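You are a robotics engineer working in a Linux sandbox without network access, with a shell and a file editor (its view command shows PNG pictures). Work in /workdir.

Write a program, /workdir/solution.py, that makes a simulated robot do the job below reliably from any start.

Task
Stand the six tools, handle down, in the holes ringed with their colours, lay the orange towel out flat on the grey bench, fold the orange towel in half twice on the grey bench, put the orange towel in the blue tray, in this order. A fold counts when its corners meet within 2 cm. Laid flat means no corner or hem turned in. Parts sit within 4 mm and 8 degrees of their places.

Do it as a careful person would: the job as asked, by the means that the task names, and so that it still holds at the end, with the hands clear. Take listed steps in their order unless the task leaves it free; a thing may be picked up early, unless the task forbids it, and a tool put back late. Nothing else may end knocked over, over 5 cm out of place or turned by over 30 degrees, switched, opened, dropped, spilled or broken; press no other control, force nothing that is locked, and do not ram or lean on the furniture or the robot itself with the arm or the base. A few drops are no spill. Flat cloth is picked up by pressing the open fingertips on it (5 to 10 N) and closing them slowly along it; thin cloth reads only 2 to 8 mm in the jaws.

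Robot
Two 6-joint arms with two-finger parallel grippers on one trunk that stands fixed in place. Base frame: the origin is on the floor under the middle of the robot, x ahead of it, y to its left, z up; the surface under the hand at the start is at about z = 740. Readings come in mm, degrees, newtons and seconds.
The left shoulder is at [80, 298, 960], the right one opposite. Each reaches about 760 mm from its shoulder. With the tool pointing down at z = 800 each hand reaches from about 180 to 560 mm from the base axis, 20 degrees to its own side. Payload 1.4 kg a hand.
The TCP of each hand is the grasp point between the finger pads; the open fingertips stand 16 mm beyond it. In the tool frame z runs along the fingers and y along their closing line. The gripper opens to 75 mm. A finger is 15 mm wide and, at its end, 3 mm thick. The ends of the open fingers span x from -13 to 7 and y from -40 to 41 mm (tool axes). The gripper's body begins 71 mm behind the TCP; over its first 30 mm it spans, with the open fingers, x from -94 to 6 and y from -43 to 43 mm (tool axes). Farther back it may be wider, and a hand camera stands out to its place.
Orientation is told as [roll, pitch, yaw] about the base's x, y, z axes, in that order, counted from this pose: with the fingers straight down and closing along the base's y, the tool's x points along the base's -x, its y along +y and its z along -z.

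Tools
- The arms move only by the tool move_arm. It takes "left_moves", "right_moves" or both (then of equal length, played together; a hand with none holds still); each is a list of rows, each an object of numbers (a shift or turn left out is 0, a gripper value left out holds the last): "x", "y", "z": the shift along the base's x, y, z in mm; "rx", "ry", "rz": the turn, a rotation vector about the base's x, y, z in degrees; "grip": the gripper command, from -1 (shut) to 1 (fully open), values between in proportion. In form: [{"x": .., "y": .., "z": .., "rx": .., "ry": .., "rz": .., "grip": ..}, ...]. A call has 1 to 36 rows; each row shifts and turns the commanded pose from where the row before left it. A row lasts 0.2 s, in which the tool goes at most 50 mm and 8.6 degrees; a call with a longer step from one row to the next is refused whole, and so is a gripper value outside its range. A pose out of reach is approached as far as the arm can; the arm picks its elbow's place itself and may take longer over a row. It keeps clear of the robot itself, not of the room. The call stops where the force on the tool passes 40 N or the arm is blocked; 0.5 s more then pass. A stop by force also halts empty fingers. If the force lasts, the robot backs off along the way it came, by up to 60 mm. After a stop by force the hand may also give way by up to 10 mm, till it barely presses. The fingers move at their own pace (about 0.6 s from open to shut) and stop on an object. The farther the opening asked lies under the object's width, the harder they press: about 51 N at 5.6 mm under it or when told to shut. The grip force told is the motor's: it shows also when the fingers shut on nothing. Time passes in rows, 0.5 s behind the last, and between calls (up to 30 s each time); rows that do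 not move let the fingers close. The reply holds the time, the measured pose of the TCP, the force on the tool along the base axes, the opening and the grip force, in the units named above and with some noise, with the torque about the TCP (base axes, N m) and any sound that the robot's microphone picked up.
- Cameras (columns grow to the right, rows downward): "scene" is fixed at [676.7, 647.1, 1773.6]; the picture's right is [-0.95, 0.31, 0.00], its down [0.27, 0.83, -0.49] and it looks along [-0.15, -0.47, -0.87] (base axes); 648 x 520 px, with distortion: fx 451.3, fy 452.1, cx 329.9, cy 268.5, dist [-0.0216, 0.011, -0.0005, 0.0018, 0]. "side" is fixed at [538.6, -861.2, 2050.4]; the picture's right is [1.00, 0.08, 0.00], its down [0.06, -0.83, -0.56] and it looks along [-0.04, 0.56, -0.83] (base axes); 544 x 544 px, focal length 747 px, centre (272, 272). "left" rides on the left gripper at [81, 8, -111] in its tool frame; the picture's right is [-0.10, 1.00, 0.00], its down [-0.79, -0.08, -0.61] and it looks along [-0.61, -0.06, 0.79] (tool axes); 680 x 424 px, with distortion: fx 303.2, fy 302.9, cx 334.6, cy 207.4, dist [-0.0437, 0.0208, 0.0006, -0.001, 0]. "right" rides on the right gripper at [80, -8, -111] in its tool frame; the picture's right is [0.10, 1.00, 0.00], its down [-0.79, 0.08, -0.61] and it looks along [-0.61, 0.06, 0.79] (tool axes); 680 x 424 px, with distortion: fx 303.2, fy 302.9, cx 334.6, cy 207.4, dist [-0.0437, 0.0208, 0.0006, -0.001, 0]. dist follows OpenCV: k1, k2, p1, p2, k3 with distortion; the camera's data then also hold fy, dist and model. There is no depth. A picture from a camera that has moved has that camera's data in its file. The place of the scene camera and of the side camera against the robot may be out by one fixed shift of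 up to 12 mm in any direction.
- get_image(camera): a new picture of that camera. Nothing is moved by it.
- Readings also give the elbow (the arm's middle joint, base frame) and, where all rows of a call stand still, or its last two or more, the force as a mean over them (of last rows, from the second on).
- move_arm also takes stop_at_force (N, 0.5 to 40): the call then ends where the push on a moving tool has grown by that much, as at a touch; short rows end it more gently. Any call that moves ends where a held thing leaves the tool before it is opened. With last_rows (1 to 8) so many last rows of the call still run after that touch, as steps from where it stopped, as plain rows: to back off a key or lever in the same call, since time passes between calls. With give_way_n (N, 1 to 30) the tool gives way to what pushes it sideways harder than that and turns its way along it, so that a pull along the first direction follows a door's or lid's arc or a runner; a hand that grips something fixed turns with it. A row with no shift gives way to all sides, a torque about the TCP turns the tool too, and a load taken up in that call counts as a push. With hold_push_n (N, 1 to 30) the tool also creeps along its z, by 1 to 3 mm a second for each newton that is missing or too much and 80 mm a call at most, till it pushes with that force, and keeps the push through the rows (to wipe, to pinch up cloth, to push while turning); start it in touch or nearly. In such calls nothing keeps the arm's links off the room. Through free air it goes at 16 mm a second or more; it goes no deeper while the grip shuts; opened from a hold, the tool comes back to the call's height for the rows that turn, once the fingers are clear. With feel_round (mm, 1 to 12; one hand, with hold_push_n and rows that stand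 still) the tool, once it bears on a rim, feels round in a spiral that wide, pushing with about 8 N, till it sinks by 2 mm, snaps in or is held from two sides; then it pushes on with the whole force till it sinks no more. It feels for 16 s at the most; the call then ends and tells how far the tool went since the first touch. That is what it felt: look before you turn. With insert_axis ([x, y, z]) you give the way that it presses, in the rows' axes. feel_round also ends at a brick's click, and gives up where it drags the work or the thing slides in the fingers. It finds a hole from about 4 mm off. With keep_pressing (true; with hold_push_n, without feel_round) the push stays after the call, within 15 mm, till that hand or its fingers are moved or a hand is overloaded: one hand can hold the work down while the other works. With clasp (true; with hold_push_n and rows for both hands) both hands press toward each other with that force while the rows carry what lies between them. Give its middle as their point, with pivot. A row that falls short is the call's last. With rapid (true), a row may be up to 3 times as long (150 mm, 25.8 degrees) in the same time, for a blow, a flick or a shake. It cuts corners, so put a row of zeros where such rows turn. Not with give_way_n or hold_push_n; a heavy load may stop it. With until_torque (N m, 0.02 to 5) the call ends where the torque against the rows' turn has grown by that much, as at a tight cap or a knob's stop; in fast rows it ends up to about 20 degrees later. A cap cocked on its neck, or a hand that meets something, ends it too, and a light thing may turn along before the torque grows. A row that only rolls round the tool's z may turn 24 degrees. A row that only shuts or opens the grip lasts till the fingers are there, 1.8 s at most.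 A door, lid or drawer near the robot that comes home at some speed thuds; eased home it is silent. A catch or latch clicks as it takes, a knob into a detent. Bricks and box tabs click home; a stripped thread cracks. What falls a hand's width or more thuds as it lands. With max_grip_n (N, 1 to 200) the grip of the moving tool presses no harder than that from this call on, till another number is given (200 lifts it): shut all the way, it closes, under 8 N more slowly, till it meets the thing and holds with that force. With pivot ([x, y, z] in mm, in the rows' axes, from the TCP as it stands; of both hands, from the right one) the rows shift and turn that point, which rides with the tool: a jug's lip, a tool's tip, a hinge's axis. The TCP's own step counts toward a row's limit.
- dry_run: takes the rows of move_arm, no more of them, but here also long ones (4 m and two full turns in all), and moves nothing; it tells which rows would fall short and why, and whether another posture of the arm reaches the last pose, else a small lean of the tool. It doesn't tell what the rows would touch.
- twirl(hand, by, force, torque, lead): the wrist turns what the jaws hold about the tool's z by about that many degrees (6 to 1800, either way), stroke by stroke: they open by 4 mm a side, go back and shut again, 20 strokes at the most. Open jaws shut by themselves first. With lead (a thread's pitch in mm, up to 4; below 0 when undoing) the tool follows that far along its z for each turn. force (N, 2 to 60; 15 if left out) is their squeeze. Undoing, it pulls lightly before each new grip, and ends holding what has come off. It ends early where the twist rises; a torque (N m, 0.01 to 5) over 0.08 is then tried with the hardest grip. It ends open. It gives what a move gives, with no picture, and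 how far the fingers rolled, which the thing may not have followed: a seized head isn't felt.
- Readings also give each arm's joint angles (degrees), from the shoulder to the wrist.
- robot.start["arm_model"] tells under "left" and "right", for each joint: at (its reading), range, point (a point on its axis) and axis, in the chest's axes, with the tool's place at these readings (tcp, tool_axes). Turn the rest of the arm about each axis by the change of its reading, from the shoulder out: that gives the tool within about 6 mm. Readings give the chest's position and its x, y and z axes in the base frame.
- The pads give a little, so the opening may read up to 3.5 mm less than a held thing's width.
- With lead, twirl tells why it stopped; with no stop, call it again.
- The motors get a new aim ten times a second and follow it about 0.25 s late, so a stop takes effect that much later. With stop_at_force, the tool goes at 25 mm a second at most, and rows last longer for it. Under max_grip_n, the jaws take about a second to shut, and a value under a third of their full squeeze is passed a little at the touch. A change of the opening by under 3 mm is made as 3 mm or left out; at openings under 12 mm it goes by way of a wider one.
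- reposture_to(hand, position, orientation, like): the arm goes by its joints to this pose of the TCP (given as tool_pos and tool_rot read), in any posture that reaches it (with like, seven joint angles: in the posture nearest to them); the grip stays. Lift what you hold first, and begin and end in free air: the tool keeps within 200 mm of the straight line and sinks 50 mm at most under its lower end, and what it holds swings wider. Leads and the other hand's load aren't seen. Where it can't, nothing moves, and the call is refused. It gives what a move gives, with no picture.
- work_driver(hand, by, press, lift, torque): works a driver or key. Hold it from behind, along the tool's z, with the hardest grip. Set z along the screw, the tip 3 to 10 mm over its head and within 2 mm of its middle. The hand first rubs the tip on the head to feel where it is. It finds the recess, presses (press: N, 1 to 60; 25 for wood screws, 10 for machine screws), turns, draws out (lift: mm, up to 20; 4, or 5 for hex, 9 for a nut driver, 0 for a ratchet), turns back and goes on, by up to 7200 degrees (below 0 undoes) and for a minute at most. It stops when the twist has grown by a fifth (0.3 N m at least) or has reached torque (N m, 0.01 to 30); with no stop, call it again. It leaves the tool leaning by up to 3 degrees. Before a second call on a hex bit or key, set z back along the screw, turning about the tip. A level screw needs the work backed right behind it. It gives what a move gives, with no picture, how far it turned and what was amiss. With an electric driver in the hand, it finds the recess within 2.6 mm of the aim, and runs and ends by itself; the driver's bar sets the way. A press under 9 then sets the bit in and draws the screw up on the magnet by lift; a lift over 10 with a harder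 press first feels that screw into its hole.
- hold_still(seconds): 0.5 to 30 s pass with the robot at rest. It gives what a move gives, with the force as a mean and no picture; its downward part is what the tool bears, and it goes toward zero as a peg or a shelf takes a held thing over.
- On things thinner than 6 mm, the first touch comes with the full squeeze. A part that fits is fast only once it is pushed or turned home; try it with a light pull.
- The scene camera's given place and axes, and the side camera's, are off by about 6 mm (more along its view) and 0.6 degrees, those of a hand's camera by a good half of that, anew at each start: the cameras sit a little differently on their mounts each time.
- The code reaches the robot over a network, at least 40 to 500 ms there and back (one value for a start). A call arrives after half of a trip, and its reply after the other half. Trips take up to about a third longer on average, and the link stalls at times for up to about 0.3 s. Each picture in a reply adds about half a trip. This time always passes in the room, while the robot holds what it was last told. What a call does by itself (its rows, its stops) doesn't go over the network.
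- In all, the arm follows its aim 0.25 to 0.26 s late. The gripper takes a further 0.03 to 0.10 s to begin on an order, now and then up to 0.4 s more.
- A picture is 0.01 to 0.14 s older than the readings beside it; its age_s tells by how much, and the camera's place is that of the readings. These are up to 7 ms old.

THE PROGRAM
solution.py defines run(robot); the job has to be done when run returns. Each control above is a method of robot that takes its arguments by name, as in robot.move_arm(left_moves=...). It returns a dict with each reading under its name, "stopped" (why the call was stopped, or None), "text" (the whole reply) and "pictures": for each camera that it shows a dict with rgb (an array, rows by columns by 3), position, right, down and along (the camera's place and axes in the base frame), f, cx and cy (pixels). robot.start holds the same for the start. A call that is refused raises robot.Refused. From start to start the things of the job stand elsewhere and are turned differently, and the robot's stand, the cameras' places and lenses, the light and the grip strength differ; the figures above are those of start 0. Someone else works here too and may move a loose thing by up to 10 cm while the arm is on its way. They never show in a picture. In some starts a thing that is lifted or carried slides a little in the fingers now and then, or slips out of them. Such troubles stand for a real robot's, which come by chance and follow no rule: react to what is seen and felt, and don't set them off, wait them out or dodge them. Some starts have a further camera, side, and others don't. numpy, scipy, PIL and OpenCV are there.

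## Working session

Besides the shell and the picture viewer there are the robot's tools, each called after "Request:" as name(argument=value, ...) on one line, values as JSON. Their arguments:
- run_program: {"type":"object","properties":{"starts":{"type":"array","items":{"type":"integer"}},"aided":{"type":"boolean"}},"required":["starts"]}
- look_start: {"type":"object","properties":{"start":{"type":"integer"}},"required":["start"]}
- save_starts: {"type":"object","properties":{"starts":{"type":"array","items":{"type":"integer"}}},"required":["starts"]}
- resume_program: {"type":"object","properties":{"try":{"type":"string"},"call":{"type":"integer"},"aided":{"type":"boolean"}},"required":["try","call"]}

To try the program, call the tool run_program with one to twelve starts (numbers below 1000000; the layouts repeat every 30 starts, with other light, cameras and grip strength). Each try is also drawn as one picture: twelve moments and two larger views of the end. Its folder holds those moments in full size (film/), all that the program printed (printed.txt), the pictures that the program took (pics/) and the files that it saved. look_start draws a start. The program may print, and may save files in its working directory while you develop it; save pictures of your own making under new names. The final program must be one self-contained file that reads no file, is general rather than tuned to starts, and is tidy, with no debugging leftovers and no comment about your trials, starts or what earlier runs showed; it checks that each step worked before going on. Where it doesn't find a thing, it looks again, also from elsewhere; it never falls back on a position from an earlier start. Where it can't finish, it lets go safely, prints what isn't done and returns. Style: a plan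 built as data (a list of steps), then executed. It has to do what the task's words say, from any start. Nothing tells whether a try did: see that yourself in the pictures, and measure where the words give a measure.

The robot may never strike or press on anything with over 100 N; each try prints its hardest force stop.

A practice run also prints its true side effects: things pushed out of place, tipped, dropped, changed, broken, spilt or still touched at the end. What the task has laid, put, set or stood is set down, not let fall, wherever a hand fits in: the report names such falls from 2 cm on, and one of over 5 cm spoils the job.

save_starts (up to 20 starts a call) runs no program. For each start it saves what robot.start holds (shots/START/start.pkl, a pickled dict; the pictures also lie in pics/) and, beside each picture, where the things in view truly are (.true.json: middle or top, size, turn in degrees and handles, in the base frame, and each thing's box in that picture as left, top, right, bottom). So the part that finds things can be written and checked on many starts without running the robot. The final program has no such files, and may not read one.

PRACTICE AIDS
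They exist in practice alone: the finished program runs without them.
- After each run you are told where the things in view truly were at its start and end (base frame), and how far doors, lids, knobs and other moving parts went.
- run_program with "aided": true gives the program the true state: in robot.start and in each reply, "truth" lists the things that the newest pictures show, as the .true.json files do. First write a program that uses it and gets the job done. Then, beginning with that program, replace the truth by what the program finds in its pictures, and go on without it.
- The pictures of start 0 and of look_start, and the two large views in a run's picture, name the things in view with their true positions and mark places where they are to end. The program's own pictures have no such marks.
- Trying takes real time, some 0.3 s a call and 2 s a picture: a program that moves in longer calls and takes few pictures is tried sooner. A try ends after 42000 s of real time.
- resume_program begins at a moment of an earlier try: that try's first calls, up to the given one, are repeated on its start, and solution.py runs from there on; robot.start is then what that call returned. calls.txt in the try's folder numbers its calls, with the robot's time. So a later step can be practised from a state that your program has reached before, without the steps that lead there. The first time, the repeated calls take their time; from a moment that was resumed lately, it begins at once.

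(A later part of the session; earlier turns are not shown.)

```bash
cd /workdir; cat dev/src/76_fold.py dev/src/72_tray.py dev/src/90_plan.py dev/src/65_reach.py dev/t6.py dev/devlib.py
```

```text
# ---------------------------------------------------------------- folding the towel
# A state of the towel: its height at the near, right, far and left side, and the bounds of its length (along x) and width.

State = namedtuple('State', 'heights least most margin')
FLAT = State((LAYER,) * 4, (398, 285), (430, 312), 0)
HALVED = State((12, 16, 12, 12), (285, 190), (325, 218), 65)
QUARTERED = State((22, 26, 22, 22), (132, 185), (168, 222), 60)

HEM_OPENING, HEM_DEPTH = 54.0, 42.0
# A fold: the state before it, how far apart the hands take the hem and how hard they press, the length that is laid over,
# how far before the other hem the fingers stop, and by how much the upper layer is shifted toward the right hand.
Fold = namedtuple('Fold', 'state gap force radius short shift')
FIRST_FOLD = Fold(FLAT, 256.0, 4.0, 168.0, 38.0, 8.0)  # the second fold's thickness uses the shift up
SECOND_FOLD = Fold(HALVED, 162.0, 8.0, 117.0, 33.0, 0.0)


def lies_as(state, scene, views):
    """Whether the towel lies as a full, smooth rectangle of this state's size; notes its corners."""
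    footprint = towel_footprint(views, BENCH + np.mean(state.heights) / 2)
    box = footprint.box()
    if box is None:
        return False
    scene.towel, seen, share = fit_towel(views, box, state.heights, 0.08)
    sizes = sizes_of(scene.towel).reshape(2, 2)[:, ::-1]
    lack, creased = footprint.lack_at(scene.towel), footprint.creased_within(scene.towel, state.margin)
    LOG('  slab', scene.towel.astype(int).tolist(), sizes.ravel().round(), share, 'lack', lack, 'creased', creased, CORNERS())
    return (sizes > state.least).all() and (sizes < state.most).all() and share > 0.75 and lack.max() < 8 + max(state.heights) and creased < 400


def point_on(corners, side, share):
    """The point on the bench that lies this share along a side."""
    return at_height(corners[side] + share * (corners[(side + 1) % 4] - corners[side]), BENCH)


def grips_by_sight(scene, arms, state, grip_for, opening):
    """Takes hands over their grips on the towel; returns the grips as each hand's own picture places them."""
    travel(scene, {arm: raised(grip_for(arm, scene.towel), 85) for arm in arms}, dict.fromkeys(arms, opening), rest=4)
    grips = {}
    for arm in arms:
        view = look(scene, arm.name)
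        DUMP('hover', [view])
        corners, seen, share = fit_towel([view], scene.towel, state.heights, 0.15)
        grips[arm] = grip_for(arm, corners)
        LOG('  sight', arm.name, (corners - scene.towel).round().tolist(), seen, share, arm.slack(grips[arm]), scene.room(arm, grips[arm], opening))
        if share < 0.55 or seen.sum() < 150 or length(corners - scene.towel).max() > 28:
            raise Failure('the towel has moved')
        if arm.slack(grips[arm]) < 0 or scene.room(arm, grips[arm], opening) < 3:
            raise Failure('the %s hand cannot get at the towel' % arm.name)
    return grips


def beside_middle(corners, side, offset):
    """The point on a side that lies this far from its middle, counter-clockwise."""
    return point_on(corners, side, 0.5 + offset / sizes_of(corners)[side])


def take_hem(scene, fold, axes):
    """Pinches the towel's near hem with both hands; returns the middle between them and the heading across the hem."""
    def grip_for(arm, corners):
        ahead = heading(corners[1] - corners[0]) + 90
        return tips_at(beside_middle(corners, 0, -arm.side * fold.gap / 2) + (HEM_DEPTH - HEM_OPENING / 2) * along(ahead), axes(arm, ahead, -3))

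    grips = grips_by_sight(scene, scene.rig.arms.values(), fold.state, grip_for, HEM_OPENING)
    ahead = heading(scene.towel[1] - scene.towel[0]) + 90
    shift = VAR.get('hemshift', 0) * (fold is SECOND_FOLD) * along(ahead)
    pinch(scene.rig, {arm: (pose, shift) for arm, pose in grips.items()}, HEM_OPENING, fold.force)
    return np.mean([tips_of(pose) for pose in grips.values()], 0) + shift, ahead


def carry_hem(scene, fold, axes, way, speed=120.0, rest=4):
    """Takes the middle of the held hem through points, each with the heading across the hem."""
    carry_cloth(scene, {arm: [(middle + arm.side * (fold.gap / 2 - 1) * along(ahead + 90), axes(arm, ahead)) for middle, ahead in way]
                        for arm in scene.rig.arms.values()}, speed, rest)


def sight_hem(scene, fold, arm, middle, ahead):
    """The last strip of what lies on the bench ahead of the hands, as this hand sees it; None if its hem does not lie clean."""
    view = look(scene, arm.name)
    DUMP('apex', [view])
    footprint, width = towel_footprint([view]), sizes_of(scene.towel)[2]
    forth, across = ((footprint.cells - middle[:2]) @ rz(ahead)[:2, :2]).T
    if (abs(across) < width / 2).sum() < 500:
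        return None
    strip = rectangle(middle + (np.percentile(forth[abs(across) < width / 2], 99) - 30) * along(ahead), ahead, (30, width / 2))
    corners, seen, share = fit_towel([view], strip, fold.state.heights, 0.12)
    lack, creased = footprint.lack_at(corners[2:]), footprint.creased_within(corners, 0.5 * fold.state.margin)
    LOG('  apex', arm.name, arm.width, corners[2:].round().tolist(), (corners - strip)[2:].round().tolist(), seen, share, 'lack', lack, 'creased', creased, CORNERS())
    return corners if seen[2] > 60 and lack.max() < 14 + max(fold.state.heights) else None


def lay_over(scene, fold, axes, middle, ahead, roll):
    """With half of the towel hanging from the hands, lays the held hem onto the other one; tells whether that one lay clean."""
    strips = {arm: sight_hem(scene, fold, arm, middle, ahead) for arm in scene.rig.arms.values()}
    if any(strip is None for strip in strips.values()):
        return False
    ahead = np.mean([ahead + wrap(heading(strip[3] - strip[2]) - 90 - ahead) for strip in strips.values()])
    forth, r = along(ahead), fold.radius
    ends = {arm: beside_middle(strip, 2, arm.side * fold.gap / 2 - fold.shift) - (fold.short - 0.6 * arm.side * fold.shift) * forth for arm, strip in strips.items()}
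    way = (0.84 * r, 1.02 * r, 0), (0.4 * r, 0.55 * r, roll), (0, 10 + fold.state.heights[0], roll)
    carry_cloth(scene, {arm: [(end - s * forth + z * UP, axes(arm, ahead, tilt)) for s, z, tilt in way] for arm, end in ends.items()}, speed=90, rest=3)
    LOG('  down', *[x for arm in ends for x in (tips_of(arm.pose) - ends[arm], arm.width)], CORNERS())
    let_go(scene, dict.fromkeys(ends, [12 * forth + 10 * UP, 35 * forth + 18 * UP, 45 * forth + 80 * UP]), 50)
    return True


def fold_once(scene):
    """Lifts the towel by its near hem, turns it a quarter, lays half of it down from left to right and the rest over that."""
    def axes(arm, ahead, roll=0.0):
        return turn(roll * along(ahead + 90)) @ hand_axes(ahead - 90, 5 * arm.side * (1 - ahead / 45))

    fold, (x, y) = FIRST_FOLD, scene.workplace
    start, ahead = take_hem(scene, fold, axes)
    over, hem = np.array([x + 160, y, BENCH]), np.array([x + 160, np.clip(10, y + 62, y + 100), BENCH])
    carry_hem(scene, fold, axes, [(start + [10, 0, 70], ahead), (over + [-30, 0, 300], 0), (over + 405 * UP, 0), (over + 405 * UP, 90)], speed=140, rest=0)
    for _ in range(3):
        carry_hem(scene, fold, axes, [(hem + [0, 0, 405], 90), (hem + [0, 40, 392], 90)], rest=6)
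        LOG('  hang', CORNERS())
        apex = hem + [0, -198, fold.radius]
        carry_hem(scene, fold, axes, [(hem + [0, -45, 350], 90), (apex, 90)], speed=110)
        if lay_over(scene, fold, axes, apex, 90, 0):
            return
    raise Failure('the far hem does not lie clean')


def fold_again(scene):
    """Takes the near end of the halved towel and lays it over onto the far one."""
    def axes(arm, ahead, roll=0.0):
        return turn(roll * along(ahead + 90)) @ hand_axes(ahead - 90 * arm.side, 21)

    fold = SECOND_FOLD
    start, ahead = take_hem(scene, fold, axes)
    apex = start + np.clip(scene.workplace[0] + 10 - start[0], -70, 10) * along(ahead) + 122 * UP
    carry_hem(scene, fold, axes, [(start + 60 * UP, ahead), (apex, ahead)], speed=110)
    if not lay_over(scene, fold, axes, apex, ahead, 15):
        raise Failure('the far hem does not lie clean')


# ---------------------------------------------------------------- putting the towel in the tray

PACKET_OPENING, PACKET_DEPTH = 60.0, 45.0


def put_in_tray(scene):
    """Takes the folded towel by its closed right side and lays it into the tray from the left."""
    rig, arm = scene.rig, scene.rig.right

    def grip_for(arm, corners):
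        ahead = heading(corners[2] - corners[1])
        return tips_at(point_on(corners, 1, 0.5) + (PACKET_DEPTH - PACKET_OPENING / 2) * along(ahead + 90) + 2 * UP, hand_axes(ahead, 10, 6))

    find_tray(scene, [look(scene, name) for name in ['right', *rig.fixed]])
    grips = grips_by_sight(scene, [arm], QUARTERED, grip_for, PACKET_OPENING)
    pinch(rig, {arm: (grips[arm], np.zeros(3))}, PACKET_OPENING, 8.0)
    tips, R = tips_of(arm.pose), hand_axes(yaw_of(arm.pose[1]), 10)
    high = VAR.get('high', 105)
    carry_cloth(scene, {arm: [(tips + [0, 20, 60], R), (tips + [0, 35 + (high - 105) * 0.5, high], R)]}, speed=100, rest=3)
    views = [look(scene, name) for name in ['right', *rig.fixed]]
    DUMP('lifted', views)
    fit_tray(scene, views)
    LOG('  lifted', arm.width, CORNERS())
    x = np.clip(scene.tray.to_local(tips)[0], -40, 40)
    way = ((190, 105), (50, 105), (5, 90), (-64, 42), (-86, 16)) if high < 150 else ((190, high), (125, high), (85, 150), (-40, 40), (-66, 16))
    carry_cloth(scene, {arm: [(scene.tray.to_base([x, y, z]), hand_axes(scene.tray.yaw, 10)) for y, z in way]}, speed=100, rest=2)
    LOG('  in', arm.width, scene.tray.to_local(tips_of(arm.pose)), CORNERS())
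    let_go(scene, {arm: [10 * UP, 100 * UP]}, 50)


def lies_in_tray(scene, views):
    """Whether the towel lies within the tray's walls, as seen from above."""
    find_tray(scene, views[1:3])
    look_at(scene.rig, scene.rig.right, scene.tray.pose[0], 400)
    views = [look(scene, 'right')]
    DUMP('intray', views)
    fit_tray(scene, views)
    cells = towel_footprint(views, BENCH + TRAY_TOP).cells
    beyond = outside_sides(scene.tray.corners, cells).max(1)
    LOG('  in tray', len(cells) * 4, len(cells) and np.percentile(beyond, 99.5), scene.tray.pose[0], scene.tray.yaw, CORNERS())
    return 22000 < len(cells) * 4 < 42000 and np.percentile(beyond, 99.5) < 4


# ---------------------------------------------------------------- making room between the board and the tray

WALL_OPENING = 40.0


def find_tray(scene, views):
    """Finds the tray in the views or, failing that, from several places of the right hand."""
    for xy in ((450, -320), (330, -300), (560, -330), (450, -150), (450, -480), None):
        if fit_tray(scene, views):
            return
        views = [look(scene, 'right')] if xy and look_at(scene.rig, scene.rig.right, at_height(xy, BENCH), 430) else []
    raise Failure('the tray is not in view')


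def wall_grip(scene, goal, towel):
    """The hand's pose, in the tray's frame, that takes a wall clear of the towel and can take it to the goal."""
    tray, arm, options = scene.tray, scene.rig.right, []
    for normal, (out, half) in zip((0, 90, 180, 270), (TRAY_HALF, TRAY_HALF[::-1]) * 2):
        for s in np.arange(-120, 121, 20):
            point = (out - TRAY_WALL / 2) * along(normal) + s * along(normal + 90)
            near_towel = (length(towel.cells - tray.to_base(point)[:2]) < 45).any()
            options += [(0.15 * abs(s) + 0.6 * abs(lean) + 15 * (normal % 180 == 0) + 100 * near_towel, tips_at(point + 13 * UP, hand_axes(normal + yaw, lean)))
                        for yaw in (-90, 90) for lean in (0, 10, 20, 30, -10) if abs(s) < half - 25]
    for _, grip in sorted(options, key=lambda option: option[0]):
        poses = [raised(chain(frame, grip), lift) for frame in (tray.pose, goal) for lift in (0, 70)]
        if all(arm.slack(pose) > SLACK_WANTED for pose in poses) and all(scene.room(arm, pose, WALL_OPENING, but=tray) > 12 for pose in poses):
            return grip
    raise Failure('the hand cannot get at the tray')


def shift_tray(scene, goal, towel):
    """Slides the tray by its wall to the goal."""
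    rig, arm, before = scene.rig, scene.rig.right, scene.tray.pose
    grip = wall_grip(scene, goal, towel)
    travel(scene, {arm: raised(scene.tray.placed(grip), 70)}, {arm: WALL_OPENING}, rest=4)
    view = look(scene, 'right')
    DUMP('wall', [view])
    if not fit_tray(scene, [view]) or length(scene.tray.pose[0] - before[0]) > 20:
        raise Failure('the tray has moved')
    tray = scene.tray
    rig.move({arm: [raised(tray.placed(grip), 30)]}, speed=90, rest=2)
    rig.settle({arm: raised(tray.placed(grip), 30)}, 2.5, tries=2)
    rig.move({arm: [tray.placed(grip)]}, speed=50, rest=2)
    rig.grip([arm], [26, 13, 0], rest=2)
    LOG('  wall', arm.width, grip[0], goal[0], arm.force)
    if 0.8 < arm.width < 9:
        held = chain(undo(arm.pose), tray.pose)
        rig.move({arm: [raised(chain(goal, undo(held)), 2)]}, speed=60, rest=3)
        moved = chain(arm.pose, held)
        scene.tray = Tray(level_pose(moved[0], heading(moved[1][:, 0])))
        scene.tray_moved += np.append(moved[0][:2] - tray.pose[0][:2], wrap(scene.tray.yaw - tray.yaw))
    let_go(scene, {arm: [2 * UP, 70 * UP]}, 30)


def plan_workplace(scene):
    """Chooses where the towel is to lie; returns where the tray has to go for that, or None."""
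    board, tray = scene.board.to_base(board_outline()), scene.tray
    left, right = min(board[:, 1].min(), scene.stand.to_base(box_corners((STAND_X - 27, -110, 0), (STAND_X + 27, 110, 0)))[:, 1].min()), tray.corners[:, 1].max()
    half = TOWEL_WIDTH / 2
    y = min(left - half - 28, max(right + half + 62, 0))
    scene.workplace = np.array([np.clip(min(board[:, 0].min(), tray.corners[:, 0].min()) + 8, 245, 262), y])
    LOG('workplace', scene.workplace, left, right)
    if right > y - half - 45:
        return level_pose((tray.pose[0][0], min(y - half - 62 - TRAY_HALF[1], tray.pose[0][1])), 0)
    return None


def make_room(scene):
    """Sees to it that the towel has room to lie flat; returns fresh views of the bench."""
    rig = scene.rig
    for _ in range(4):
        views = overview(scene, [rig.left, rig.right])
        DUMP('over', views)
        find_tray(scene, views[1:3])
        goal = plan_workplace(scene)
        if goal is None:
            return views
        try:
            shift_tray(scene, goal, towel_footprint(views))
        except Failure as failure:
            LOG('TROUBLE', failure)
    raise Failure('the tray leaves no room for the towel')


def return_tray(scene):
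    """Puts the tray back if it had to make much room."""
    rig = scene.rig
    for _ in range(4):
        if length(scene.tray_moved[:2]) < 20 and abs(scene.tray_moved[2]) < 10:
            return
        views = overview(scene, [rig.right])
        find_tray(scene, views[:2])
        try:
            shift_tray(scene, level_pose(scene.tray.pose[0][:2] - scene.tray_moved[:2], scene.tray.yaw - scene.tray_moved[2]), towel_footprint(views, BENCH + 15))
        except Failure as failure:
            LOG('TROUBLE', failure)
    raise Failure('the tray is not back in its place')


# ---------------------------------------------------------------- the plan
# A step's check, if it has one, tells from fresh views of the bench whether its result holds.

Step = namedtuple('Step', 'name action check tries')


def build_plan(scene):
    """The tools from the middle of the board outward, then the towel."""
    colours = sorted(COLOURS, key=lambda colour: abs(NOTCH_X[scene.board.notches[colour]] + 12))
    return [Step('stand the %s tool in its hole' % colour, partial(stand_tool, colour=colour), None, 1) for colour in colours] + [
        Step('lay the towel flat', lay_flat, partial(lies_as, FLAT), 9),
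        Step('fold the towel in half', fold_once, partial(lies_as, HALVED), 6),
        Step('fold the towel in half again', fold_again, partial(lies_as, QUARTERED), 5),
        Step('put the towel in the tray', put_in_tray, lies_in_tray, 4),
        Step('put the tray back', return_tray, None, 1)]


def execute(scene, plan):
    """Works through the plan, going back as far as a failed step has undone earlier ones; returns the steps left undone."""
    arms, used, k = list(scene.rig.arms.values()), dict.fromkeys(plan, 0), 0
    while k < len(plan) and used[plan[k]] < plan[k].tries:
        step = plan[k]
        used[step] += 1
        LOG('STEP', step.name)
        try:
            step.action(scene)
            worked = True
        except Failure as failure:
            print('Could not %s: %s.' % (step.name, failure))
            LOG('TROUBLE', failure, CORNERS())
            worked = False
        if not step.check:
            k += worked
            continue
        put_down(scene, arms)
        views = overview(scene, arms)
        DUMP('after', views)
        if worked and step.check(scene, views):
            LOG('DONE', step.name, REPORT())
            CHECKPOINT(step.name, scene)
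            k += 1
        else:
            LOG('NOT DONE', step.name, REPORT())
            if _STATE['t'] > VAR.get('until', 1e9): return plan[k:]
            while plan[k - 1].check and not plan[k - 1].check(scene, views):
                k -= 1
    return plan[k:]


# ---------------------------------------------------------------- choosing poses and ways that are clear

ROOM_WANTED, SLACK_WANTED = 9.0, 7.0


def tips_at(point, R):
    """The pose in which the ends of the fingers are at this point, with their lowest corner at its height."""
    return point - 16 * R[:, 2] + 7 * abs(R[2, 0]) * UP, R


def tips_of(pose):
    return pose[0] - tips_at(np.zeros(3), pose[1])[0]


def yaw_of(R):
    """The heading that the hand has once it is set upright."""
    return wrap(heading((swing_onto(R[:, 2], -UP) @ R)[:, 1]) - 90)


def cheapest(scene, arm, options, opening, other, lifts=(0,), but=None):
    """The cost and pose of the best of the options (cost, pose); want of reach or room, at each of the lifts, adds to the cost."""
    best = (np.inf, None)
    for cost, pose in sorted(options, key=lambda option: option[0]):
        if cost >= best[0]:
            break
        cost += 10 * max(SLACK_WANTED - min(arm.slack(raised(pose, lift)) for lift in lifts), 0) ** 1.5 + 6 * max(abs(arm.joints_for(pose)[4]) - 55, 0)
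        if cost < best[0]:
            cost += 6 * max(ROOM_WANTED - min(scene.room(arm, raised(pose, lift), opening, other, but) for lift in lifts), 0) ** 1.5
            best = min(best, (cost, pose), key=lambda b: b[0])
    return best


def free_pose(scene, arm, point, R, opening, other=None, last=None):
    """The pose with the fingertips at the point that is turned least from R, and from the last one, yet in reach and clear."""
    out, options = heading(point - arm_base(arm.side)), []
    for lean in range(-16, 90, 8):
        for roll in (0, -15, 15, -30, 30):
            tilt = turn(roll * along(out)) @ turn(-lean * along(out + 90))
            for swerve in range(-90, 91, 15):
                axes = tilt @ rz(swerve) @ R
                change = 0 if last is None else np.degrees(np.arccos(np.clip((np.trace(axes @ last.T) - 1) / 2, -1, 1)))
                options.append((abs(swerve) + 0.5 * abs(lean) + 0.8 * abs(roll) + 0.3 * change, tips_at(point, axes)))
    cost, pose = cheapest(scene, arm, options, opening, other)
    if cost > 400:
        raise Failure('the %s hand has no room or reach there' % arm.name)
    return pose


def travel(scene, goals, openings=None, rest=3):
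    """Takes hands to their goals by a way that is high and wide enough to be clear."""
    rig = scene.rig
    widths = {arm: max(arm.width, (openings or {}).get(arm, 0)) for arm in goals}
    best = (-np.inf, None)
    for height, apart in ((70, 0), (70, 50), (130, 0), (130, 60), (200, 0), (200, 100), (270, 0), (270, 140)):
        paths = {}
        for arm, goal in goals.items():
            other = rig.other(arm)
            paths[arm] = []
            for pose, beside in ((arm.pose, other.pose), (goal, goals.get(other, other.pose))):
                tips = tips_of(pose)
                away = apart * along(heading(tips - tips_of(beside))) * (length(tips - tips_of(beside)) < 350)
                paths[arm].append(free_pose(scene, arm, at_height(tips + away, max(tips[2], BENCH + height)), pose[1], widths[arm]))
            paths[arm].append(goal)
        poses = {arm: [forward(arm.side, arm.true_joints(q)) for q in track] for arm, track in rig.tracks(paths, 160, straight=False).items()}
        rooms = [min(scene.room(arm, poses[arm][k], widths[arm], poses[rig.other(arm)][k] if len(goals) > 1 else rig.other(arm).pose) for arm in goals)
                 for k in range(len(next(iter(poses.values()))))]
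        spare = min(rooms) - min(rooms[0], rooms[-1], 2 * ROOM_WANTED)
        best = max(best, (spare, paths), key=lambda b: b[0])
        if spare > -3:
            break
    LOG('   travel', height, apart, best[0], min(rooms))
    rig.move(best[1], straight=False, openings=openings, rest=rest)


def carry(scene, ways, speed=130.0, rest=1):
    """Takes the fingertips straight through points, each with the axes that the hand should have there."""
    rig = scene.rig
    last = {arm: arm.pose for arm in rig.arms.values()}
    ways = {arm: [(tips_of(arm.pose), arm.pose[1])] + way for arm, way in ways.items()}
    paths = {arm: [] for arm in ways}
    for k in range(1, len(next(iter(ways.values())))):
        steps = 1 + bool(speed) * int(max(max(length(way[k][0] - way[k - 1][0]) / 110, length(turn_of(way[k][1] @ way[k - 1][1].T)) / 40) for way in ways.values()))
        for share in np.arange(1, steps + 1) / steps:
            before = dict(last)
            for checked in (False, True) if len(ways) > 1 else (True,):
                for arm, way in ways.items():
                    other = last[rig.other(arm)] if checked else None
                    last[arm] = free_pose(scene, arm, *pose_between(way[k - 1], way[k], share), arm.width, other, before[arm][1])
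            for arm in ways:
                paths[arm].append(last[arm])
    LOG('   carry', {arm.name[0]: ' '.join('%d/%d/%d/%d' % (yaw_of(p[1]), np.degrees(np.arccos(np.clip(-p[1][2, 2], -1, 1))), arm.slack(p), scene.room(arm, p, arm.width, paths[rig.other(arm)][k] if len(paths) > 1 else None)) for k, p in enumerate(path)) for arm, path in paths.items()})
    return rig.move(paths, speed, rest=rest)
def run(robot):
    robot = Spy(robot)
    scene = Scene(robot); rig = scene.rig
    survey(scene)
    scene.stand.filled = set(COLOURS); scene.board.lying = {}
    withdraw(rig)
    CHECKPOINT('surveyed', scene)
    r = np.random.default_rng(int(abs(robot.start['left_tool_pos'][0] * 10 + robot.start['right_tool_pos'][1] * 1000)))
    VAR.update(until=330, away=r.permutation(2).tolist(), toward=r.permutation(3).tolist(), hemshift=18)
    LOG(VAR)
    left = execute(scene, [Step('', lambda s: 0, None, 1)] + build_plan(scene)[6:])
    LOG('LEFT', [s.name for s in left])


# ======== development helpers (not part of the final program)
import copy, os, pickle, time, traceback
np.set_printoptions(precision=1, suppress=True, linewidth=220)
_STATE = dict(t=0.0, calls=0, truth={}, n=0)
def LOG(*a):
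    with open('log.txt', 'a') as f:
        print('%6.1f #%d' % (_STATE['t'], _STATE['calls']), *[round(float(x), 2) if isinstance(x, (float, np.floating)) else x for x in a], file=f)
def SAVE(name, image):
    _STATE['n'] += 1
    cv2.imwrite('d%03d_%s.png' % (_STATE['n'], name), np.ascontiguousarray(image[..., ::-1]) if image.ndim == 3 else image)
def DUMP(name, thing):
    _STATE['n'] += 1
    pickle.dump(thing, open('d%03d_%s.pkl' % (_STATE['n'], name), 'wb'))
def TRUTH(name):
    return _STATE['truth'].get(name)
def ALIAS():
    import sys, types
    m = types.ModuleType('<run_path>'); m.__dict__.update(globals()); sys.modules['<run_path>'] = m
def _slim(self):
    d = dict(self.__dict__); d.pop('lab', None); d['free'] = d['free'].astype(np.uint8); return d
def _fat(self, d):
    self.__dict__.update(d); self.free = self.free.astype(np.float32); self.lab = cv2.cvtColor(self.rgb.astype(np.float32) / 255, cv2.COLOR_RGB2Lab)
View.__getstate__, View.__setstate__ = _slim, _fat
class Spy:
    def __init__(self, robot):
        ALIAS()
        self._r = robot; self.start = robot.start; self.Refused = robot.Refused
        self._see(robot.start)
    def _see(self, r):
        _STATE['t'] = r.get('t', _STATE['t'])
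        for o in r.get('truth', []):
            if 'top' in o: _STATE.setdefault('places', {})[o['name']] = o
            if 'centre' in o: _STATE['truth'][o['name']] = o
        odd = {k: v for k, v in r.items() if not any(s in k for s in ('tool_', 'ft_force', 'torque', 'gripper_', 'joint angles', 'elbow', 'chest', 'truth', 'pictures', 'text', 'arm_model', 'joints allow', 'mean force', 'taken', 'stops so far', 'stopped in')) and k != 't' and v}
        if odd: LOG('  REPLY', odd)
    def __getattr__(self, name):
        def call(**k):
            r = getattr(self._r, name)(**k)
            _STATE['calls'] += 1
            self._see(r)
            return r
        return call
def CHECKPOINT(tag, scene, *things):
    robot, scene.rig.robot = scene.rig.robot, None
    pickle.dump((scene, things), open('cp_%d.pkl' % _STATE['calls'], 'wb'))
    scene.rig.robot = robot
    LOG('checkpoint', tag)
def RESTORE(robot, path):
    scene, things = pickle.load(open(path, 'rb'))
    scene.rig.robot = robot
    if getattr(scene, 'tray', None) is None:
        scene.tray = None
    _STATE['calls'] = int(path.split('_')[-1][:-4])
    return (scene, *things)
def TOWEL():
    o = TRUTH('orange towel')
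    return np.array(o['own_corners'])
def SNAP(rig, tag, names=None):
    views = [rig.look(n) for n in (names or rig.fixed)]
    DUMP(tag, views)
    o = TRUTH('orange towel') or {}
    LOG('SNAP', _STATE['n'], tag, np.array(o.get('own_corners', [])).astype(int).tolist(), o.get('lies_open'), o.get('top_z'), {k: v for k, v in o.items() if k not in ('name', 'centre', 'corners', 'own_corners', 'lies_open', 'top_z', 'box')})
    return views
def TRUE_TRAY(scene):
    o = TRUTH('blue tray') or _STATE['places']['blue tray']
    scene.tray = Tray(level_pose(o.get('centre', o.get('top')), wrap(o['yaw'] + 90, 180)))
def P(*a): return np.array(a, float)
def two(rig, a, b, Ra, Rb):
    return {rig.left: (np.array(a, float), Ra), rig.right: (np.array(b, float), Rb)}
def go(rig, *steps, **k):
    LOG('   slack', [[round(a.slack(p)) for a, p in poses.items()] for poses in steps])
    rig.move({a: [poses[a] for poses in steps] for a in steps[0]}, **k)
def VARIANT(base, variants):
    "the variant for this try, by the number of its folder"
    import glob
    n = max(int(os.path.basename(d)[:3]) for d in glob.glob('/workdir/runs/[0-9]*'))
    LOG('VARIANT', n, os.getcwd(), variants[(n - base) % len(variants)])
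    return variants[(n - base) % len(variants)]
def CORNERS():
    o = TRUTH('orange towel') or {}
    return '| %s %s' % (str(np.array(o.get('own_corners', [])).astype(int).tolist()).replace(' ', ''), o.get('lies_open'))
VAR = {}
def REPORT():
    o = TRUTH('orange towel'); t = TRUTH('blue tray')
    if not o: return ''
    c = np.array(o['own_corners']); d = cdist(c[:, :2], c[:, :2]); order = c[:, 2].argsort()
    return 'open %s top %s pairs %s by height %s tray %s' % (o.get('lies_open'), o.get('top_z'), d[np.triu_indices(4, 1)].round(), (c[order] - c[order[0]] * [1, 1, 0]).astype(int).tolist(), t and (t['centre'], t['yaw']))
```

```bash
cd /workdir; cat dev/src/40_arms.py; cat dev/pick.py dev/h2.py dev/v.py
```

```text
# ---------------------------------------------------------------- arms

FULL_OPENING = 75.0
FINGERTIPS = np.array([[5.8, -39.0, 13.5], [5.8, 39.0, 13.5]])
# How far the command must lead each joint before it moves, upward and downward in angle.
FRICTION = np.array([[0.3, 1.5, 0.85, 1.3, 1.1, 0.85], [-0.3, -1.45, -1.35, -1.3, -1.1, -0.85]])
GEAR_PLAY = np.array([0.25, 0.0, 0.0, 0.0, 0.1, 0.1])
STIFFNESS = np.array([80.0, 80.0, 80.0, 10.0, 10.0, 10.0])  # N m for one radian
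WRIST_LEAD = np.array([0.0, 0.0, 0.0, 0.6, 0.6, 0.6])  # rows by which the slow wrist is led
# Spread of an arm's errors: six joint offsets, the camera's shift and turn, the wrist's sag.
ARM_ERROR_SPREAD = np.array([1.0, 1.0, 1.2, 2.0, 2.0, 2.0, 3.5, 3.5, 3.5, 0.35, 0.35, 0.35, 0.4])

# Cuts through a finger: tool z, the x of its slanting edge, its thickness.
FINGER_CUTS = ((16, -7, 3), (-10, -29, 9), (-32, -49, 15), (-42, -65, 19), (-55, -95, 24), (-70, -97, 27))


def box_corners(low, high):
    return np.array([[x, y, z] for x in (low[0], high[0]) for y in (low[1], high[1]) for z in (low[2], high[2])], float)


def gripper_parts(opening):
    """Convex parts of the hand, each by its corners in the tool's frame."""
    parts = [box_corners((-94, -43, -101), (6, 43, -71)), box_corners((-80, -35, -200), (-8, 35, -101)), box_corners((72, -20, -134), (96, 20, -109))]
    for side in (-1, 1):
        cuts = [[(x, side * (opening / 2 + y), z) for x in (7, edge) for y in (0, thickness)] for z, edge, thickness in FINGER_CUTS]
        parts += [np.array(a + b, float) for a, b in zip(cuts, cuts[1:])]
    return parts


@lru_cache(maxsize=None)
def gripper_points(opening, count=5):
    """Points all over the hand, in the tool's frame."""
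    pairs = [(a, b) for part in gripper_parts(opening) for k, a in enumerate(part) for b in part[k + 1:]]
    return np.unique(np.round([a + s * (b - a) for a, b in pairs for s in np.linspace(0, 1, count)]), axis=0)


def body_of(side, pose, opening):
    """Centres and radii of balls that cover the hand and its arm."""
    q = inverse(side, *pose)
    (shoulder, elbow, pitch, wrist), _ = arm_chain(side, q)
    crook = elbow + rz(q[0]) @ ry(q[1] + q[2]) @ [-60, 0, 0]
    motor = wrist + rz(q[0]) @ ry(q[1:4].sum()) @ [-66, 0, 0]
    links = [(shoulder + elbow) / 2, elbow, *np.linspace(crook, pitch, 5), wrist, motor]
    hand = pose[0] + gripper_points(5 * round(opening / 5), 3) @ pose[1].T
    return np.vstack([links, hand]), np.append([35, 45, 40, 36, 36, 38, 50, 42, 46], np.zeros(len(hand)))


class Arm:
    """One arm: what it reads, what it was told, and its calibration."""

    def __init__(self, name, start):
        self.name, self.side = name, SIDES[name]
        self.errors = np.zeros(len(ARM_ERROR_SPREAD))
        self.q, self.way = None, np.zeros(6)
        self.read(start)
        self.aim = self.q.copy()
        p, R = forward(self.side, self.q)
        C, axes = camera_pose(start['pictures'][name])
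        self.given_mount = R.T @ (C - p), R.T @ axes

    def read(self, reply):
        R = Rotation.from_euler('xyz', reply[self.name + '_tool_rot'], degrees=True).as_matrix() @ hand_axes(0)
        self.note(inverse(self.side, np.array(reply[self.name + '_tool_pos']), R))
        self.width = reply[self.name + '_gripper_width']
        self.force = np.array(reply.get(self.name + '_mean force', reply[self.name + '_ft_force']))

    def read_picture(self, picture):
        C, axes = camera_pose(picture)
        R = axes @ self.given_mount[1].T
        self.note(inverse(self.side, C - R @ self.given_mount[0], R))

    def note(self, q):
        if self.q is not None:
            self.way = np.clip(self.way + (q - self.q) / np.maximum(GEAR_PLAY, 0.2), -1, 1)
        self.q = q

    def true_joints(self, q, way=0.0, errors=None):
        errors = self.errors if errors is None else errors
        reach = UPPER_ARM * np.sin(np.radians(q[1])) + FOREARM * np.sin(np.radians(q[1] + q[2] - ELBOW_BEND))
        sag = np.array([0, 0.0013 * (reach - 300), 0, (0.9 + errors[12]) * np.sin(np.radians(q[1:4].sum())), 0, 0])
        return q + errors[:6] + sag - GEAR_PLAY * way

    def joints_for(self, pose):
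        q = inverse(self.side, *pose)
        return 2 * q - self.true_joints(q)

    def slack(self, pose):
        q = self.joints_for(pose)
        return slack(q) if q[2] > ELBOW_BEND + 3 else q[2] - 24 - length(forward(self.side, self.true_joints(q))[0] - pose[0]) / 3

    @property
    def pose(self):
        return forward(self.side, self.true_joints(self.q, self.way))

    def mount(self, errors=None):
        return nudged(self.given_mount, (self.errors if errors is None else errors)[6:12])

    def camera(self, pose=None, errors=None):
        (p, R), (C, axes) = pose or self.pose, self.mount(errors)
        return p + R @ C, R @ axes

    def tool_for(self, camera):
        C, axes = self.mount()
        R = camera[1] @ axes.T
        return camera[0] - R @ C, R

    def hide_gripper(self, view):
        """Marks the fingers and the gripper's body as not to be read in this hand's picture."""
        half = self.width / 2
        parts = [[(x, y, z) for x, z in ((9, -69), (-90, -69), (9, -90)) for y in (-60, 60)]]
        for s in (-1, 1):
            parts.append([(x, s * (half + y), z) for x, z, thick in ((8, 17, 4), (-5, 17, 4), (8, -8, 7), (-22, -8, 7)) for y in (-0.5, thick)])
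            parts.append([(x, s * (half + y), z) for x, z, thick in ((8, -8, 7), (-22, -8, 7), (9, -50, 19), (9, -70, 21), (-72, -70, 21))
                          for y in (-0.5, thick)])
        for part in parts:
            hull = cv2.convexHull(np.round(view.project(part, self.mount())).astype(np.int32))
            cv2.fillConvexPoly(view.free, hull, 0)
        view.free = cv2.erode(view.free, np.ones((3, 3)))

    def lean_for(self, q, force):
        """How far the command must lie beyond the joints for the tool to push with this force."""
        return np.degrees(np.degrees(jacobian(self.side, q)[:3].T @ force / 1000) / STIFFNESS)

    def aims(self, track):
        """Commands, one for each row, that take the joints along a track in spite of their friction."""
        where, lead, out = self.q.copy(), np.clip(self.aim - self.q, FRICTION[1], FRICTION[0]), []
        for k, q in enumerate(track):
            step = q - where
            moves = abs(step) > 0.12
            lead = np.where(moves, np.where(step > 0, FRICTION[0], FRICTION[1]), lead)
            where = np.where(moves, q, where)
            out.append(where + lead + WRIST_LEAD * (track[min(k + 1, len(track) - 1)] - q))
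        return out


def pose_between(a, b, share):
    return a[0] + share * (b[0] - a[0]), turn(share * turn_of(b[1] @ a[1].T)) @ a[1]


class Rig:
    """Both arms and all cameras."""

    def __init__(self, robot):
        self.robot = robot
        self.arms = {name: Arm(name, robot.start) for name in SIDES}
        self.left, self.right = self.arms['left'], self.arms['right']
        self.fixed = {name: camera_pose(p) for name, p in robot.start['pictures'].items() if name not in SIDES}
        self.stopped = None

    def other(self, arm):
        return self.right if arm is self.left else self.left

    def look(self, name):
        picture = self.robot.get_image(camera=name)['pictures'][name]
        if name in self.fixed:
            return View(name, picture, self.fixed[name])
        arm = self.arms[name]
        arm.read_picture(picture)
        view = View(name, picture, arm.camera())
        view.joints = arm.q, arm.way
        arm.hide_gripper(view)
        return view

    def play(self, aims, grips=None, rest=0, **options):
        """Sends joint commands, a list for each arm, as rows; grips lists an opening (mm) or None for each of them."""
        grips = grips or {}
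        rows = {arm: [] for arm in aims}
        last = {arm: forward(arm.side, arm.aim) for arm in aims}
        for k in range(len(next(iter(aims.values())))):
            poses = {arm: forward(arm.side, aims[arm][k]) for arm in aims}
            steps = {arm: np.append(poses[arm][0] - last[arm][0], turn_of(poses[arm][1] @ last[arm][1].T)) for arm in aims}
            parts = 1 + int(max(max(length(s[:3]) / 49, length(s[3:]) / 8.5) for s in steps.values()) / (3 if options.get('rapid') else 1))
            for arm in aims:
                row = dict(zip(('x', 'y', 'z', 'rx', 'ry', 'rz'), (steps[arm] / parts).tolist()))
                if arm in grips and grips[arm][k] is not None:
                    row['grip'] = float(np.clip(2 * grips[arm][k] / FULL_OPENING - 1, -1, 1))
                rows[arm] += [row] * parts
            last = poses
        count = len(next(iter(rows.values()))) + rest
        for first in range(0, count, 36):
            reply = self.robot.move_arm(**{arm.name + '_moves': (rows[arm] + [{}] * rest)[first:first + 36] for arm in aims}, **options)
            self.take(reply)
            if self.stopped:
                break
        for arm in aims:
            arm.aim = arm.q.copy() if self.stopped else aims[arm][-1]
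        return not self.stopped

    def take(self, reply):
        self.stopped = reply['stopped'] or next((key for key in reply if 'out of reach' in key and reply[key]), None)
        for arm in self.arms.values():
            arm.read(reply)

    def tracks(self, paths, speed, straight=True):
        """Joint tracks, row by row, through the waypoints of each arm; all arms pass their waypoints together, with no speed given one in each row."""
        poses = {arm: [arm.pose, *path] for arm, path in paths.items()}
        joints = {arm: np.array([arm.joints_for(pose) for pose in poses[arm]]) for arm in paths}
        rows = np.max([[1 + int(max(length(b[0] - a[0]) / (0.2 * speed), length(turn_of(b[1] @ a[1].T)) / 6.5, abs(step).max() / 7)) if speed else 1
                        for a, b, step in zip(poses[arm], poses[arm][1:], np.diff(joints[arm], axis=0))] for arm in paths], axis=0)
        legs = [(k, (row + 1) / count) for k, count in enumerate(rows) for row in range(count)]
        return {arm: [arm.joints_for(pose_between(poses[arm][k], poses[arm][k + 1], s)) if straight else q[k] + s * (q[k + 1] - q[k]) for k, s in legs]
                for arm, q in joints.items()}

    def move(self, paths, speed=160.0, straight=True, openings=None, rest=1, push=None):
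        """Moves the arms through their waypoints, setting the openings at the outset and pushing as told all along."""
        aims, options = {}, {} if speed else {'rapid': True}
        for arm, track in self.tracks(paths, speed, straight).items():
            track = [np.clip(q, [-170, -80, 20, -86, -86, -116], [170, 115, 172, 86, 86, 116]) for q in track]
            aims[arm] = [a + (0 if push is None else arm.lean_for(q, push)) for a, q in zip(arm.aims(track), track)]
        grips = {arm: [opening] * len(aims[arm]) for arm, opening in (openings or {}).items()}
        return self.play(aims, grips, rest, **options)

    def grip(self, arms, openings, rest=0, **options):
        """Takes the fingers through a list of openings, one for each row, with the arms at rest."""
        return self.play({arm: [arm.aim] * len(openings) for arm in arms}, {arm: openings for arm in arms}, rest, **options)

    def settle(self, goals, tolerance=1.5, point=np.zeros(3), weights=(1, 1, 1), tries=5, swing=True):
        """Works the joints free of their friction until a point of each tool is at its goal; tells the largest miss."""
        for attempt in range(tries + 1):
            aims, worst = {}, 0.0
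            for arm, goal in goals.items():
                p, R = arm.pose
                miss = np.append((goal[0] + goal[1] @ point - p - R @ point) * weights, turn_of(goal[1] @ R.T))
                worst = max(worst, length(miss[:3]))
                if length(miss[:3]) < tolerance and length(miss[3:]) < 1.5 + tolerance / 2:
                    continue
                J = jacobian(arm.side, arm.q)
                J[:3] = (J[:3] + np.radians(np.cross(J[3:].T, R @ point)).T) * np.array(weights)[:, None]
                free, scale = np.array([swing] + [True] * 5), np.array([1, 1, 1, 0.6, 0.6, 0.6])
                for _ in range(2):
                    A = J * scale[:, None] * free
                    step = np.linalg.solve(A.T @ A + np.diag([0.6, 0.6, 0.6, 0.05, 0.05, 0.02]), A.T @ (miss * scale))
                    free = abs(step) > [0.12, 0.15, 0.15, 0.05, 0.05, 0.3]
                lead = arm.aim - arm.q
                needed = np.where(step > 0, FRICTION[0], FRICTION[1]) * 0.9
                needed = np.where(lead / needed > 0.75, lead, needed)
                aims[arm] = [arm.q + np.where(free, step + needed, 0.6 * lead)]
            if not aims or attempt == tries:
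                break
            self.play(aims, rest=2)
        return worst
exec(open('/workdir/dev/env.py').read())
# usage: pick.py run tag[:k] camera cols scale [starts...]   one view per start
import glob
run,tag,cam,cols,scale=sys.argv[1:6]
k=0
if ':' in tag: tag,k=tag.split(':'); k=int(k)
dirs=sorted(glob.glob(f'/workdir/runs/{run}_start*'),key=lambda d:int(d.split('start')[-1]))
if len(sys.argv)>6: dirs=[f'/workdir/runs/{run}_start{s}' for s in sys.argv[6:]]
ims=[]
for d in dirs:
    fs=sorted(glob.glob(d+f'/d*_{tag}.pkl'))
    if not fs or k>=len(fs): continue
    vs=[v for v in load(fs[k]) if v.name in cam.split(',') or cam=='any']
    for v in vs:
        im=v.rgb[...,::-1].copy()
        if os.environ.get('TINT'):
            im[v.free==0]=(im[v.free==0]*0.6+[50,0,50]).astype(np.uint8)
            cv2.drawContours(im,cv2.findContours(v.towel.astype(np.uint8),cv2.RETR_LIST,1)[0],-1,(0,255,0),1)
        if v.name in SIDES: im=cv2.rotate(im,cv2.ROTATE_180)
        elif os.environ.get('CROP'):
            c=v.project(np.array([[450,-50,760.]]))[0].astype(int); r=int(os.environ['CROP'])
            im=cv2.resize(im[max(c[1]-r,0):c[1]+r,max(c[0]-r,0):c[0]+r],(420,420),interpolation=cv2.INTER_CUBIC)
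        im=np.ascontiguousarray(im)
        cv2.putText(im,d.split('start')[-1],(5,28),0,1,(0,255,255),2)
        ims.append(im)
mont(ims,'/workdir/dev/m.png',int(cols),float(scale))
exec(open('/workdir/dev/env.py').read())
import glob
# usage: h2.py run start:tag:k:cam ...  (crop around the towel)
ims=[]
for a in sys.argv[3:]:
    s,tag,k,cam=a.split(':')
    f=sorted(glob.glob(f'/workdir/runs/{sys.argv[1]}_start{s}/d*_{tag}.pkl'))[int(k)]
    for v in load(f):
        if v.name in cam.split(',') or cam=='any':
            ys,xs=np.nonzero(largest_patch(grown(v.towel,12)))
            if not len(ys): continue
            cy,cx=(ys.min()+ys.max())//2,(xs.min()+xs.max())//2; r=max(np.ptp(ys),np.ptp(xs))//2+8
            im=cv2.copyMakeBorder(v.rgb[...,::-1].copy(),r,r,r,r,0)[cy:cy+2*r,cx:cx+2*r]
            im=cv2.resize(im,(400,400),interpolation=cv2.INTER_CUBIC)
            if v.name in SIDES: im=cv2.rotate(im,cv2.ROTATE_180)
            im=np.ascontiguousarray(im); cv2.putText(im,f'{s} {tag}{k} {v.name}',(5,22),0,.7,(0,255,255),2); ims.append(im)
mont(ims,'/workdir/dev/m.png',int(sys.argv[2]),1)
import sys,re,glob,numpy as np
run=sys.argv[1]
dirs=sorted(glob.glob(f'/workdir/runs/{run}_start*'),key=lambda d:int(d.split('start')[-1]))
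if len(sys.argv)>2: dirs=[f'/workdir/runs/{run}_start{s}' for s in sys.argv[2:]]
num=lambda s:[float(x) for x in re.findall(r'-?\d+\.?\d*',s)]
for d in dirs:
    out=[]; last=None; wp=np.zeros(2)
    for l in open(d+'/log.txt'):
        m=re.match(r'\s*([\d.]+) #(\d+)\s+(\S+)(.*)',l)
        if not m: continue
        t,n,key,rest=m.groups(); head,_,c=rest.partition('|'); c=num(c); C=np.array(c[:12]).reshape(4,3) if len(c)>=12 else None; v=num(head)
        if key=='workplace': wp=np.array(v[:2])
        if key=='tip':
            p=np.array(num(head.split('seen')[1])); dist=np.linalg.norm(C[:,:2]-p[:2],axis=1) if C is not None else np.zeros(1)
            last='%s%d:%d/f%.2f'%(head.split()[0][0].upper(),dist.argmin(),dist.min(),p[4])
        if key=='shut': out.append((last or 'pinch')+'/w'+','.join('%.1f'%w for w in v[6::7])); last=None
        if key=='trail': out.append('trail%d'%v[-1])
        if key=='stretch': out.append('S%d>%d'%(v[0],v[1]))
        if key=='flaps': out.append('flaps')
        if key in('AWAY','TOWARD') and C is not None:
            o=C[np.argsort(C[:,0])]; o=o[:2] if key=='AWAY' else o[2:]; o=o[np.argsort(-o[:,1])]
            out.append('%s%d(%d,%d w%d z%d %d%%)'%(key[0],v[0],*(o[:,0]-wp[0]),np.linalg.norm(o[0,:2]-o[1,:2]),o[:,2].max()-740,100*c[12]))
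        if key=='TROUBLE': out.append('!'+head.strip()[:45]+'!\n   ')
        if key=='REPLY': out.append('REPLY'+head[:70])
        if key=='wall': out.append('tray')
        if key in('NOT','DONE'): out.append('<%s #%s t%d %s>\n   '%(key,n,float(t),re.search(r'open (\S+) top (\S+)',l) and '%s %s'%re.search(r'open (\S+) top (\S+)',l).groups()))
    print(d.split('start')[-1]+':',' '.join(out).replace('!\n    <','! <').rstrip())
```

```bash
cd /workdir; python3 dev/v.py 051; python3 dev/pick.py 051 over:1 left 4 0.6; 
```

```text
1: tray R2:11/f0.11/w3.1 trail390 L0:7/f0.80/w4.8 S475>454 flaps L3:12/f0.13/w4.1 S285>262 A0(42,55 w269 z4 75%) A1(62,55 w289 z16 73%) L0:6/f0.08/w3.7 R1:11/f0.16/w4.8 S285>267 S380>287 T0(416,303 w275 z3 89%) T2(390,365 w294 z3 91%) T1(384,394 w296 z3 91%) <NOT #150 t305 0.95 752.0>
    L0:7/f0.06/w4.4 R1:8/f0.12/w5.1 S285>258 T0(396,387 w298 z3 90%) T2(424,432 w297 z3 97%) T1(370,423 w271 z4 95%) <NOT #193 t396 0.97 759.0>
2: R2:15/f0.12/w3.9 trail355 L0:3/f0.06/w3.9 S475>463 flaps L3:4/f0.14/w5.1 S285>252 A1(52,58 w291 z18 74%) A0(106,26 w266 z18 74%) L0:44/f0.07/w6.6 R1:8/f0.15/w3.9 S285>271 S380>290 A1(145,48 w284 z28 68%) A0(98,29 w285 z25 73%) R2:7/f0.08/w3.5 trail395 L0:5/f0.23/w4.3 S475>463 flaps L3:3/f0.12/w4.3 S285>224 A1(38,26 w223 z15 65%) A0(69,4 w293 z11 75%) !no hem lies clean! <NOT #190 t388 0.76 780.0>
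3: tray R2:85/f0.21/w6.0 trail316 L0:8/f0.06/w3.6 S380>373 S475>452 flaps !the right hand cannot get at the towel! <NOT #99 t201 0.43 788.0>
    R2:51/f0.26/w7.2 trail328 L0:8/f0.10/w3.8 S380>373 S475>451 flaps !the right hand cannot get at the towel! <NOT #147 t299 0.5 784.0>
    R3:7/f0.09/w5.0 trail356 L1:60/f0.10/w6.4 S475>447 flaps L2:12/f0.15/w4.8 S285>242 A1(46,18 w295 z3 81%) A0(74,5 w282 z3 82%) L1:22/f0.23/w4.0 R0:4/f0.08/w4.8 S285>259 A1(100,56 w295 z10 76%) A0(134,85 w283 z5 72%) R0:46/f0.21/w4.8 trail312 L2:5/f0.08/w4.0 S380>369 S475>453 flaps L1:28/f0.16/w3.6 S285>245 A1(25,103 w297 z4 73%) A0(100,87 w284 z3 71%) !no hem lies clean! <NOT #309 t680 0.75 780.0>
4: R2:13/f0.12/w3.6 trail361 L0:9/f0.01/w4.9 S475>461 flaps L3:14/f0.11/w4.7 S285>263 A1(45,76 w289 z14 75%) A0(70,135 w278 z4 73%) L0:44/f0.07/w6.3 R1:40/f0.08/w4.1 S285>249 A1(95,92 w296 z3 70%) A0(92,76 w292 z3 72%) L3:12/f0.11/w4.0 R2:9/f0.04/w4.0 S285>255 T1(413,434 w298 z3 96%) T2(415,435 w297 z3 96%) T0(393,410 w286 z3 88%) <NOT #172 t381 0.92 769.0>
8: tray R2:8/f0.08/w3.8 trail385 L0:5/f0.10/w4.6 S475>461 flaps L3:9/f0.11/w3.8 S285>255 A1(41,60 w292 z17 77%) A0(94,101 w264 z15 71%) R2:8/f0.21/w3.2 trail390 L0:12/f0.17/w3.8 S475>461 flaps L3:58/f0.29/w4.1 S285>211 A1(68,29 w290 z14 73%) A0(42,15 w215 z14 65%) L0:42/f0.20/w6.4 R1:4/f0.11/w5.2 S285>209 A1(151,76 w206 z3 59%) A0(143,42 w205 z3 59%) !no hem lies clean! <NOT #205 t435 0.62 787.0>
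10: tray R2:11/f0.08/w3.5 trail340 L0:39/f0.80/w6.2 S380>374 S475>457 flaps L3:11/f0.11/w3.8 S285>260 A0(85,93 w291 z3 72%) A1(44,48 w292 z17 76%) L0:8/f0.16/w3.6 R1:14/f0.14/w4.8 S285>276 REPLY {'stopped': 'stopped in row 5 (left hand): the held thing left the to !the towel is not in the left hand! <NOT #140 t268 0.23 805.0>
    R0:78/f0.31/w10.6 trail91 !the left hand cannot get at the towel! <NOT #169 t325 0.22 809.0>
    !the right hand cannot get at the towel! <NOT #185 t353 0.22 809.0>
12: tray R2:16/f0.09/w3.6 trail369 L0:80/f0.26/w6.9 S475>447 flaps L3:3/f0.16/w4.0 S285>258 A1(40,81 w279 z19 78%) A0(37,84 w279 z20 78%) R2:18/f0.08/w4.8 trail371 L0:8/f0.09/w3.6 S475>465 flaps L3:3/f0.16/w4.0 S285>236 A1(53,61 w293 z6 74%) A0(57,17 w281 z3 76%) R1:8/f0.08/w4.6 trail371 L3:9/f0.18/w4.0 S475>461 flaps R2:17/f0.13/w3.1 S285>255 A1(56,52 w293 z12 75%) A0(60,56 w277 z20 74%) !no hem lies clean! <NOT #231 t498 0.76 767.0>
13: tray R2:8/f0.10/w3.5 trail370 L0:46/f0.29/w4.5 S475>449 flaps L3:10/f0.14/w3.8 S285>262 A1(59,33 w292 z11 78%) A0(101,106 w283 z4 73%) L0:33/f0.10/w6.7 R1:41/f0.02/w5.1 S285>261 A1(102,134 w295 z12 63%) A0(73,102 w293 z12 72%) L3:8/f0.08/w5.1 R2:8/f0.80/w3.8 S285>243 A1(93,63 w297 z11 72%) A0(82,53 w293 z12 72%) !no hem lies clean! <NOT #177 t389 0.73 772.0>
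14: R2:10/f0.12/w4.3 trail363 L0:86/f0.27/w5.0 S475>457 flaps L3:9/f0.16/w3.6 S285>263 A0(65,142 w275 z3 75%) A1(48,79 w282 z15 77%) R2:11/f0.25/w7.3 trail321 L0:9/f0.06/w4.3 S380>371 S475>445 flaps L3:8/f0.24/w4.0 S285>232 A0(58,133 w286 z17 67%) A1(43,163 w291 z16 67%) L0:12/f0.05/w3.3 R1:7/f0.20/w4.0 S285>261 T2(397,418 w280 z8 96%) T1(434,417 w294 z7 98%) T0(300,418 w273 z8 92%) <NOT #198 t448 0.94 760.0>
15: R2:15/f0.11/w3.8 trail376 L0:66/f0.16/w6.1 S475>451 flaps R3:13/f0.07/w4.7 S380>361 !the hands do not hold a short hem! <NOT #91 t182 0.36 780.0>
    R2:77/f0.19/w4.0 trail327 L0:36/f0.80/w4.9 S380>376 S475>429 flaps R1:12/f0.39/w3.6 S285>231 A0(93,12 w232 z3 74%) A1(103,27 w260 z11 73%) L3:8/f0.29/w7.9 R2:12/f0.05/w4.1 S285>220 A0(132,93 w291 z15 71%) A1(166,97 w288 z15 67%) R2:69/f0.23/w4.5 trail288 L0:41/f0.13/w4.0 S380>369 S475>421 flaps R1:75/f0.21/w4.1 S285>243 A0(277,160 w217 z26 39%) A1(274,193 w194 z34 36%) !no hem lies clean! <NOT #259 t550 0.44 797.0>
16: tray R2:10/f0.19/w4.4 trail373 L0:3/f0.05/w4.8 S475>466 flaps R1:6/f0.04/w4.8 S285>252 A1(32,41 w294 z7 78%) A0(37,33 w281 z7 75%) L3:4/f0.06/w4.0 R2:6/f0.08/w4.2 S285>264 T2(361,412 w275 z4 91%) T0(352,386 w293 z3 90%) T1(433,414 w297 z3 98%) <DONE #146 t320 1.0 751.0>
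    pinch/w4.4,4.0 <NOT #169 t378 0.48 770.0>
17: R2:7/f0.09/w3.2 trail365 L0:82/f0.10/w1.0 !the towel is not in the left hand! <NOT #64 t132 0.39 773.0>
    R0:87/f0.80/w8.3 trail148 L3:35/f0.38/w6.4 S285>250 trail273 R1:77/f0.21/w4.5 S380>357 trail302 L3:51/f0.80/w6.7 S380>367 S475>415 flaps R2:10/f0.12/w4.5 S285>215 A1(97,59 w292 z6 66%) A0(86,29 w287 z21 71%) R1:2/f0.09/w4.2 trail359 L3:5/f0.05/w3.8 S475>454 flaps R2:9/f0.11/w4.5 S285>244 A1(68,34 w292 z7 77%) A0(109,56 w282 z6 69%) R1:2/f0.06/w3.8 trail382 L3:3/f0.10/w3.8 S475>460 flaps R2:9/f0.19/w3.8 S285>242 A1(28,35 w296 z7 81%) A0(65,53 w286 z3 76%) !no hem lies clean! <NOT #303 t654 0.76 770.0>
```

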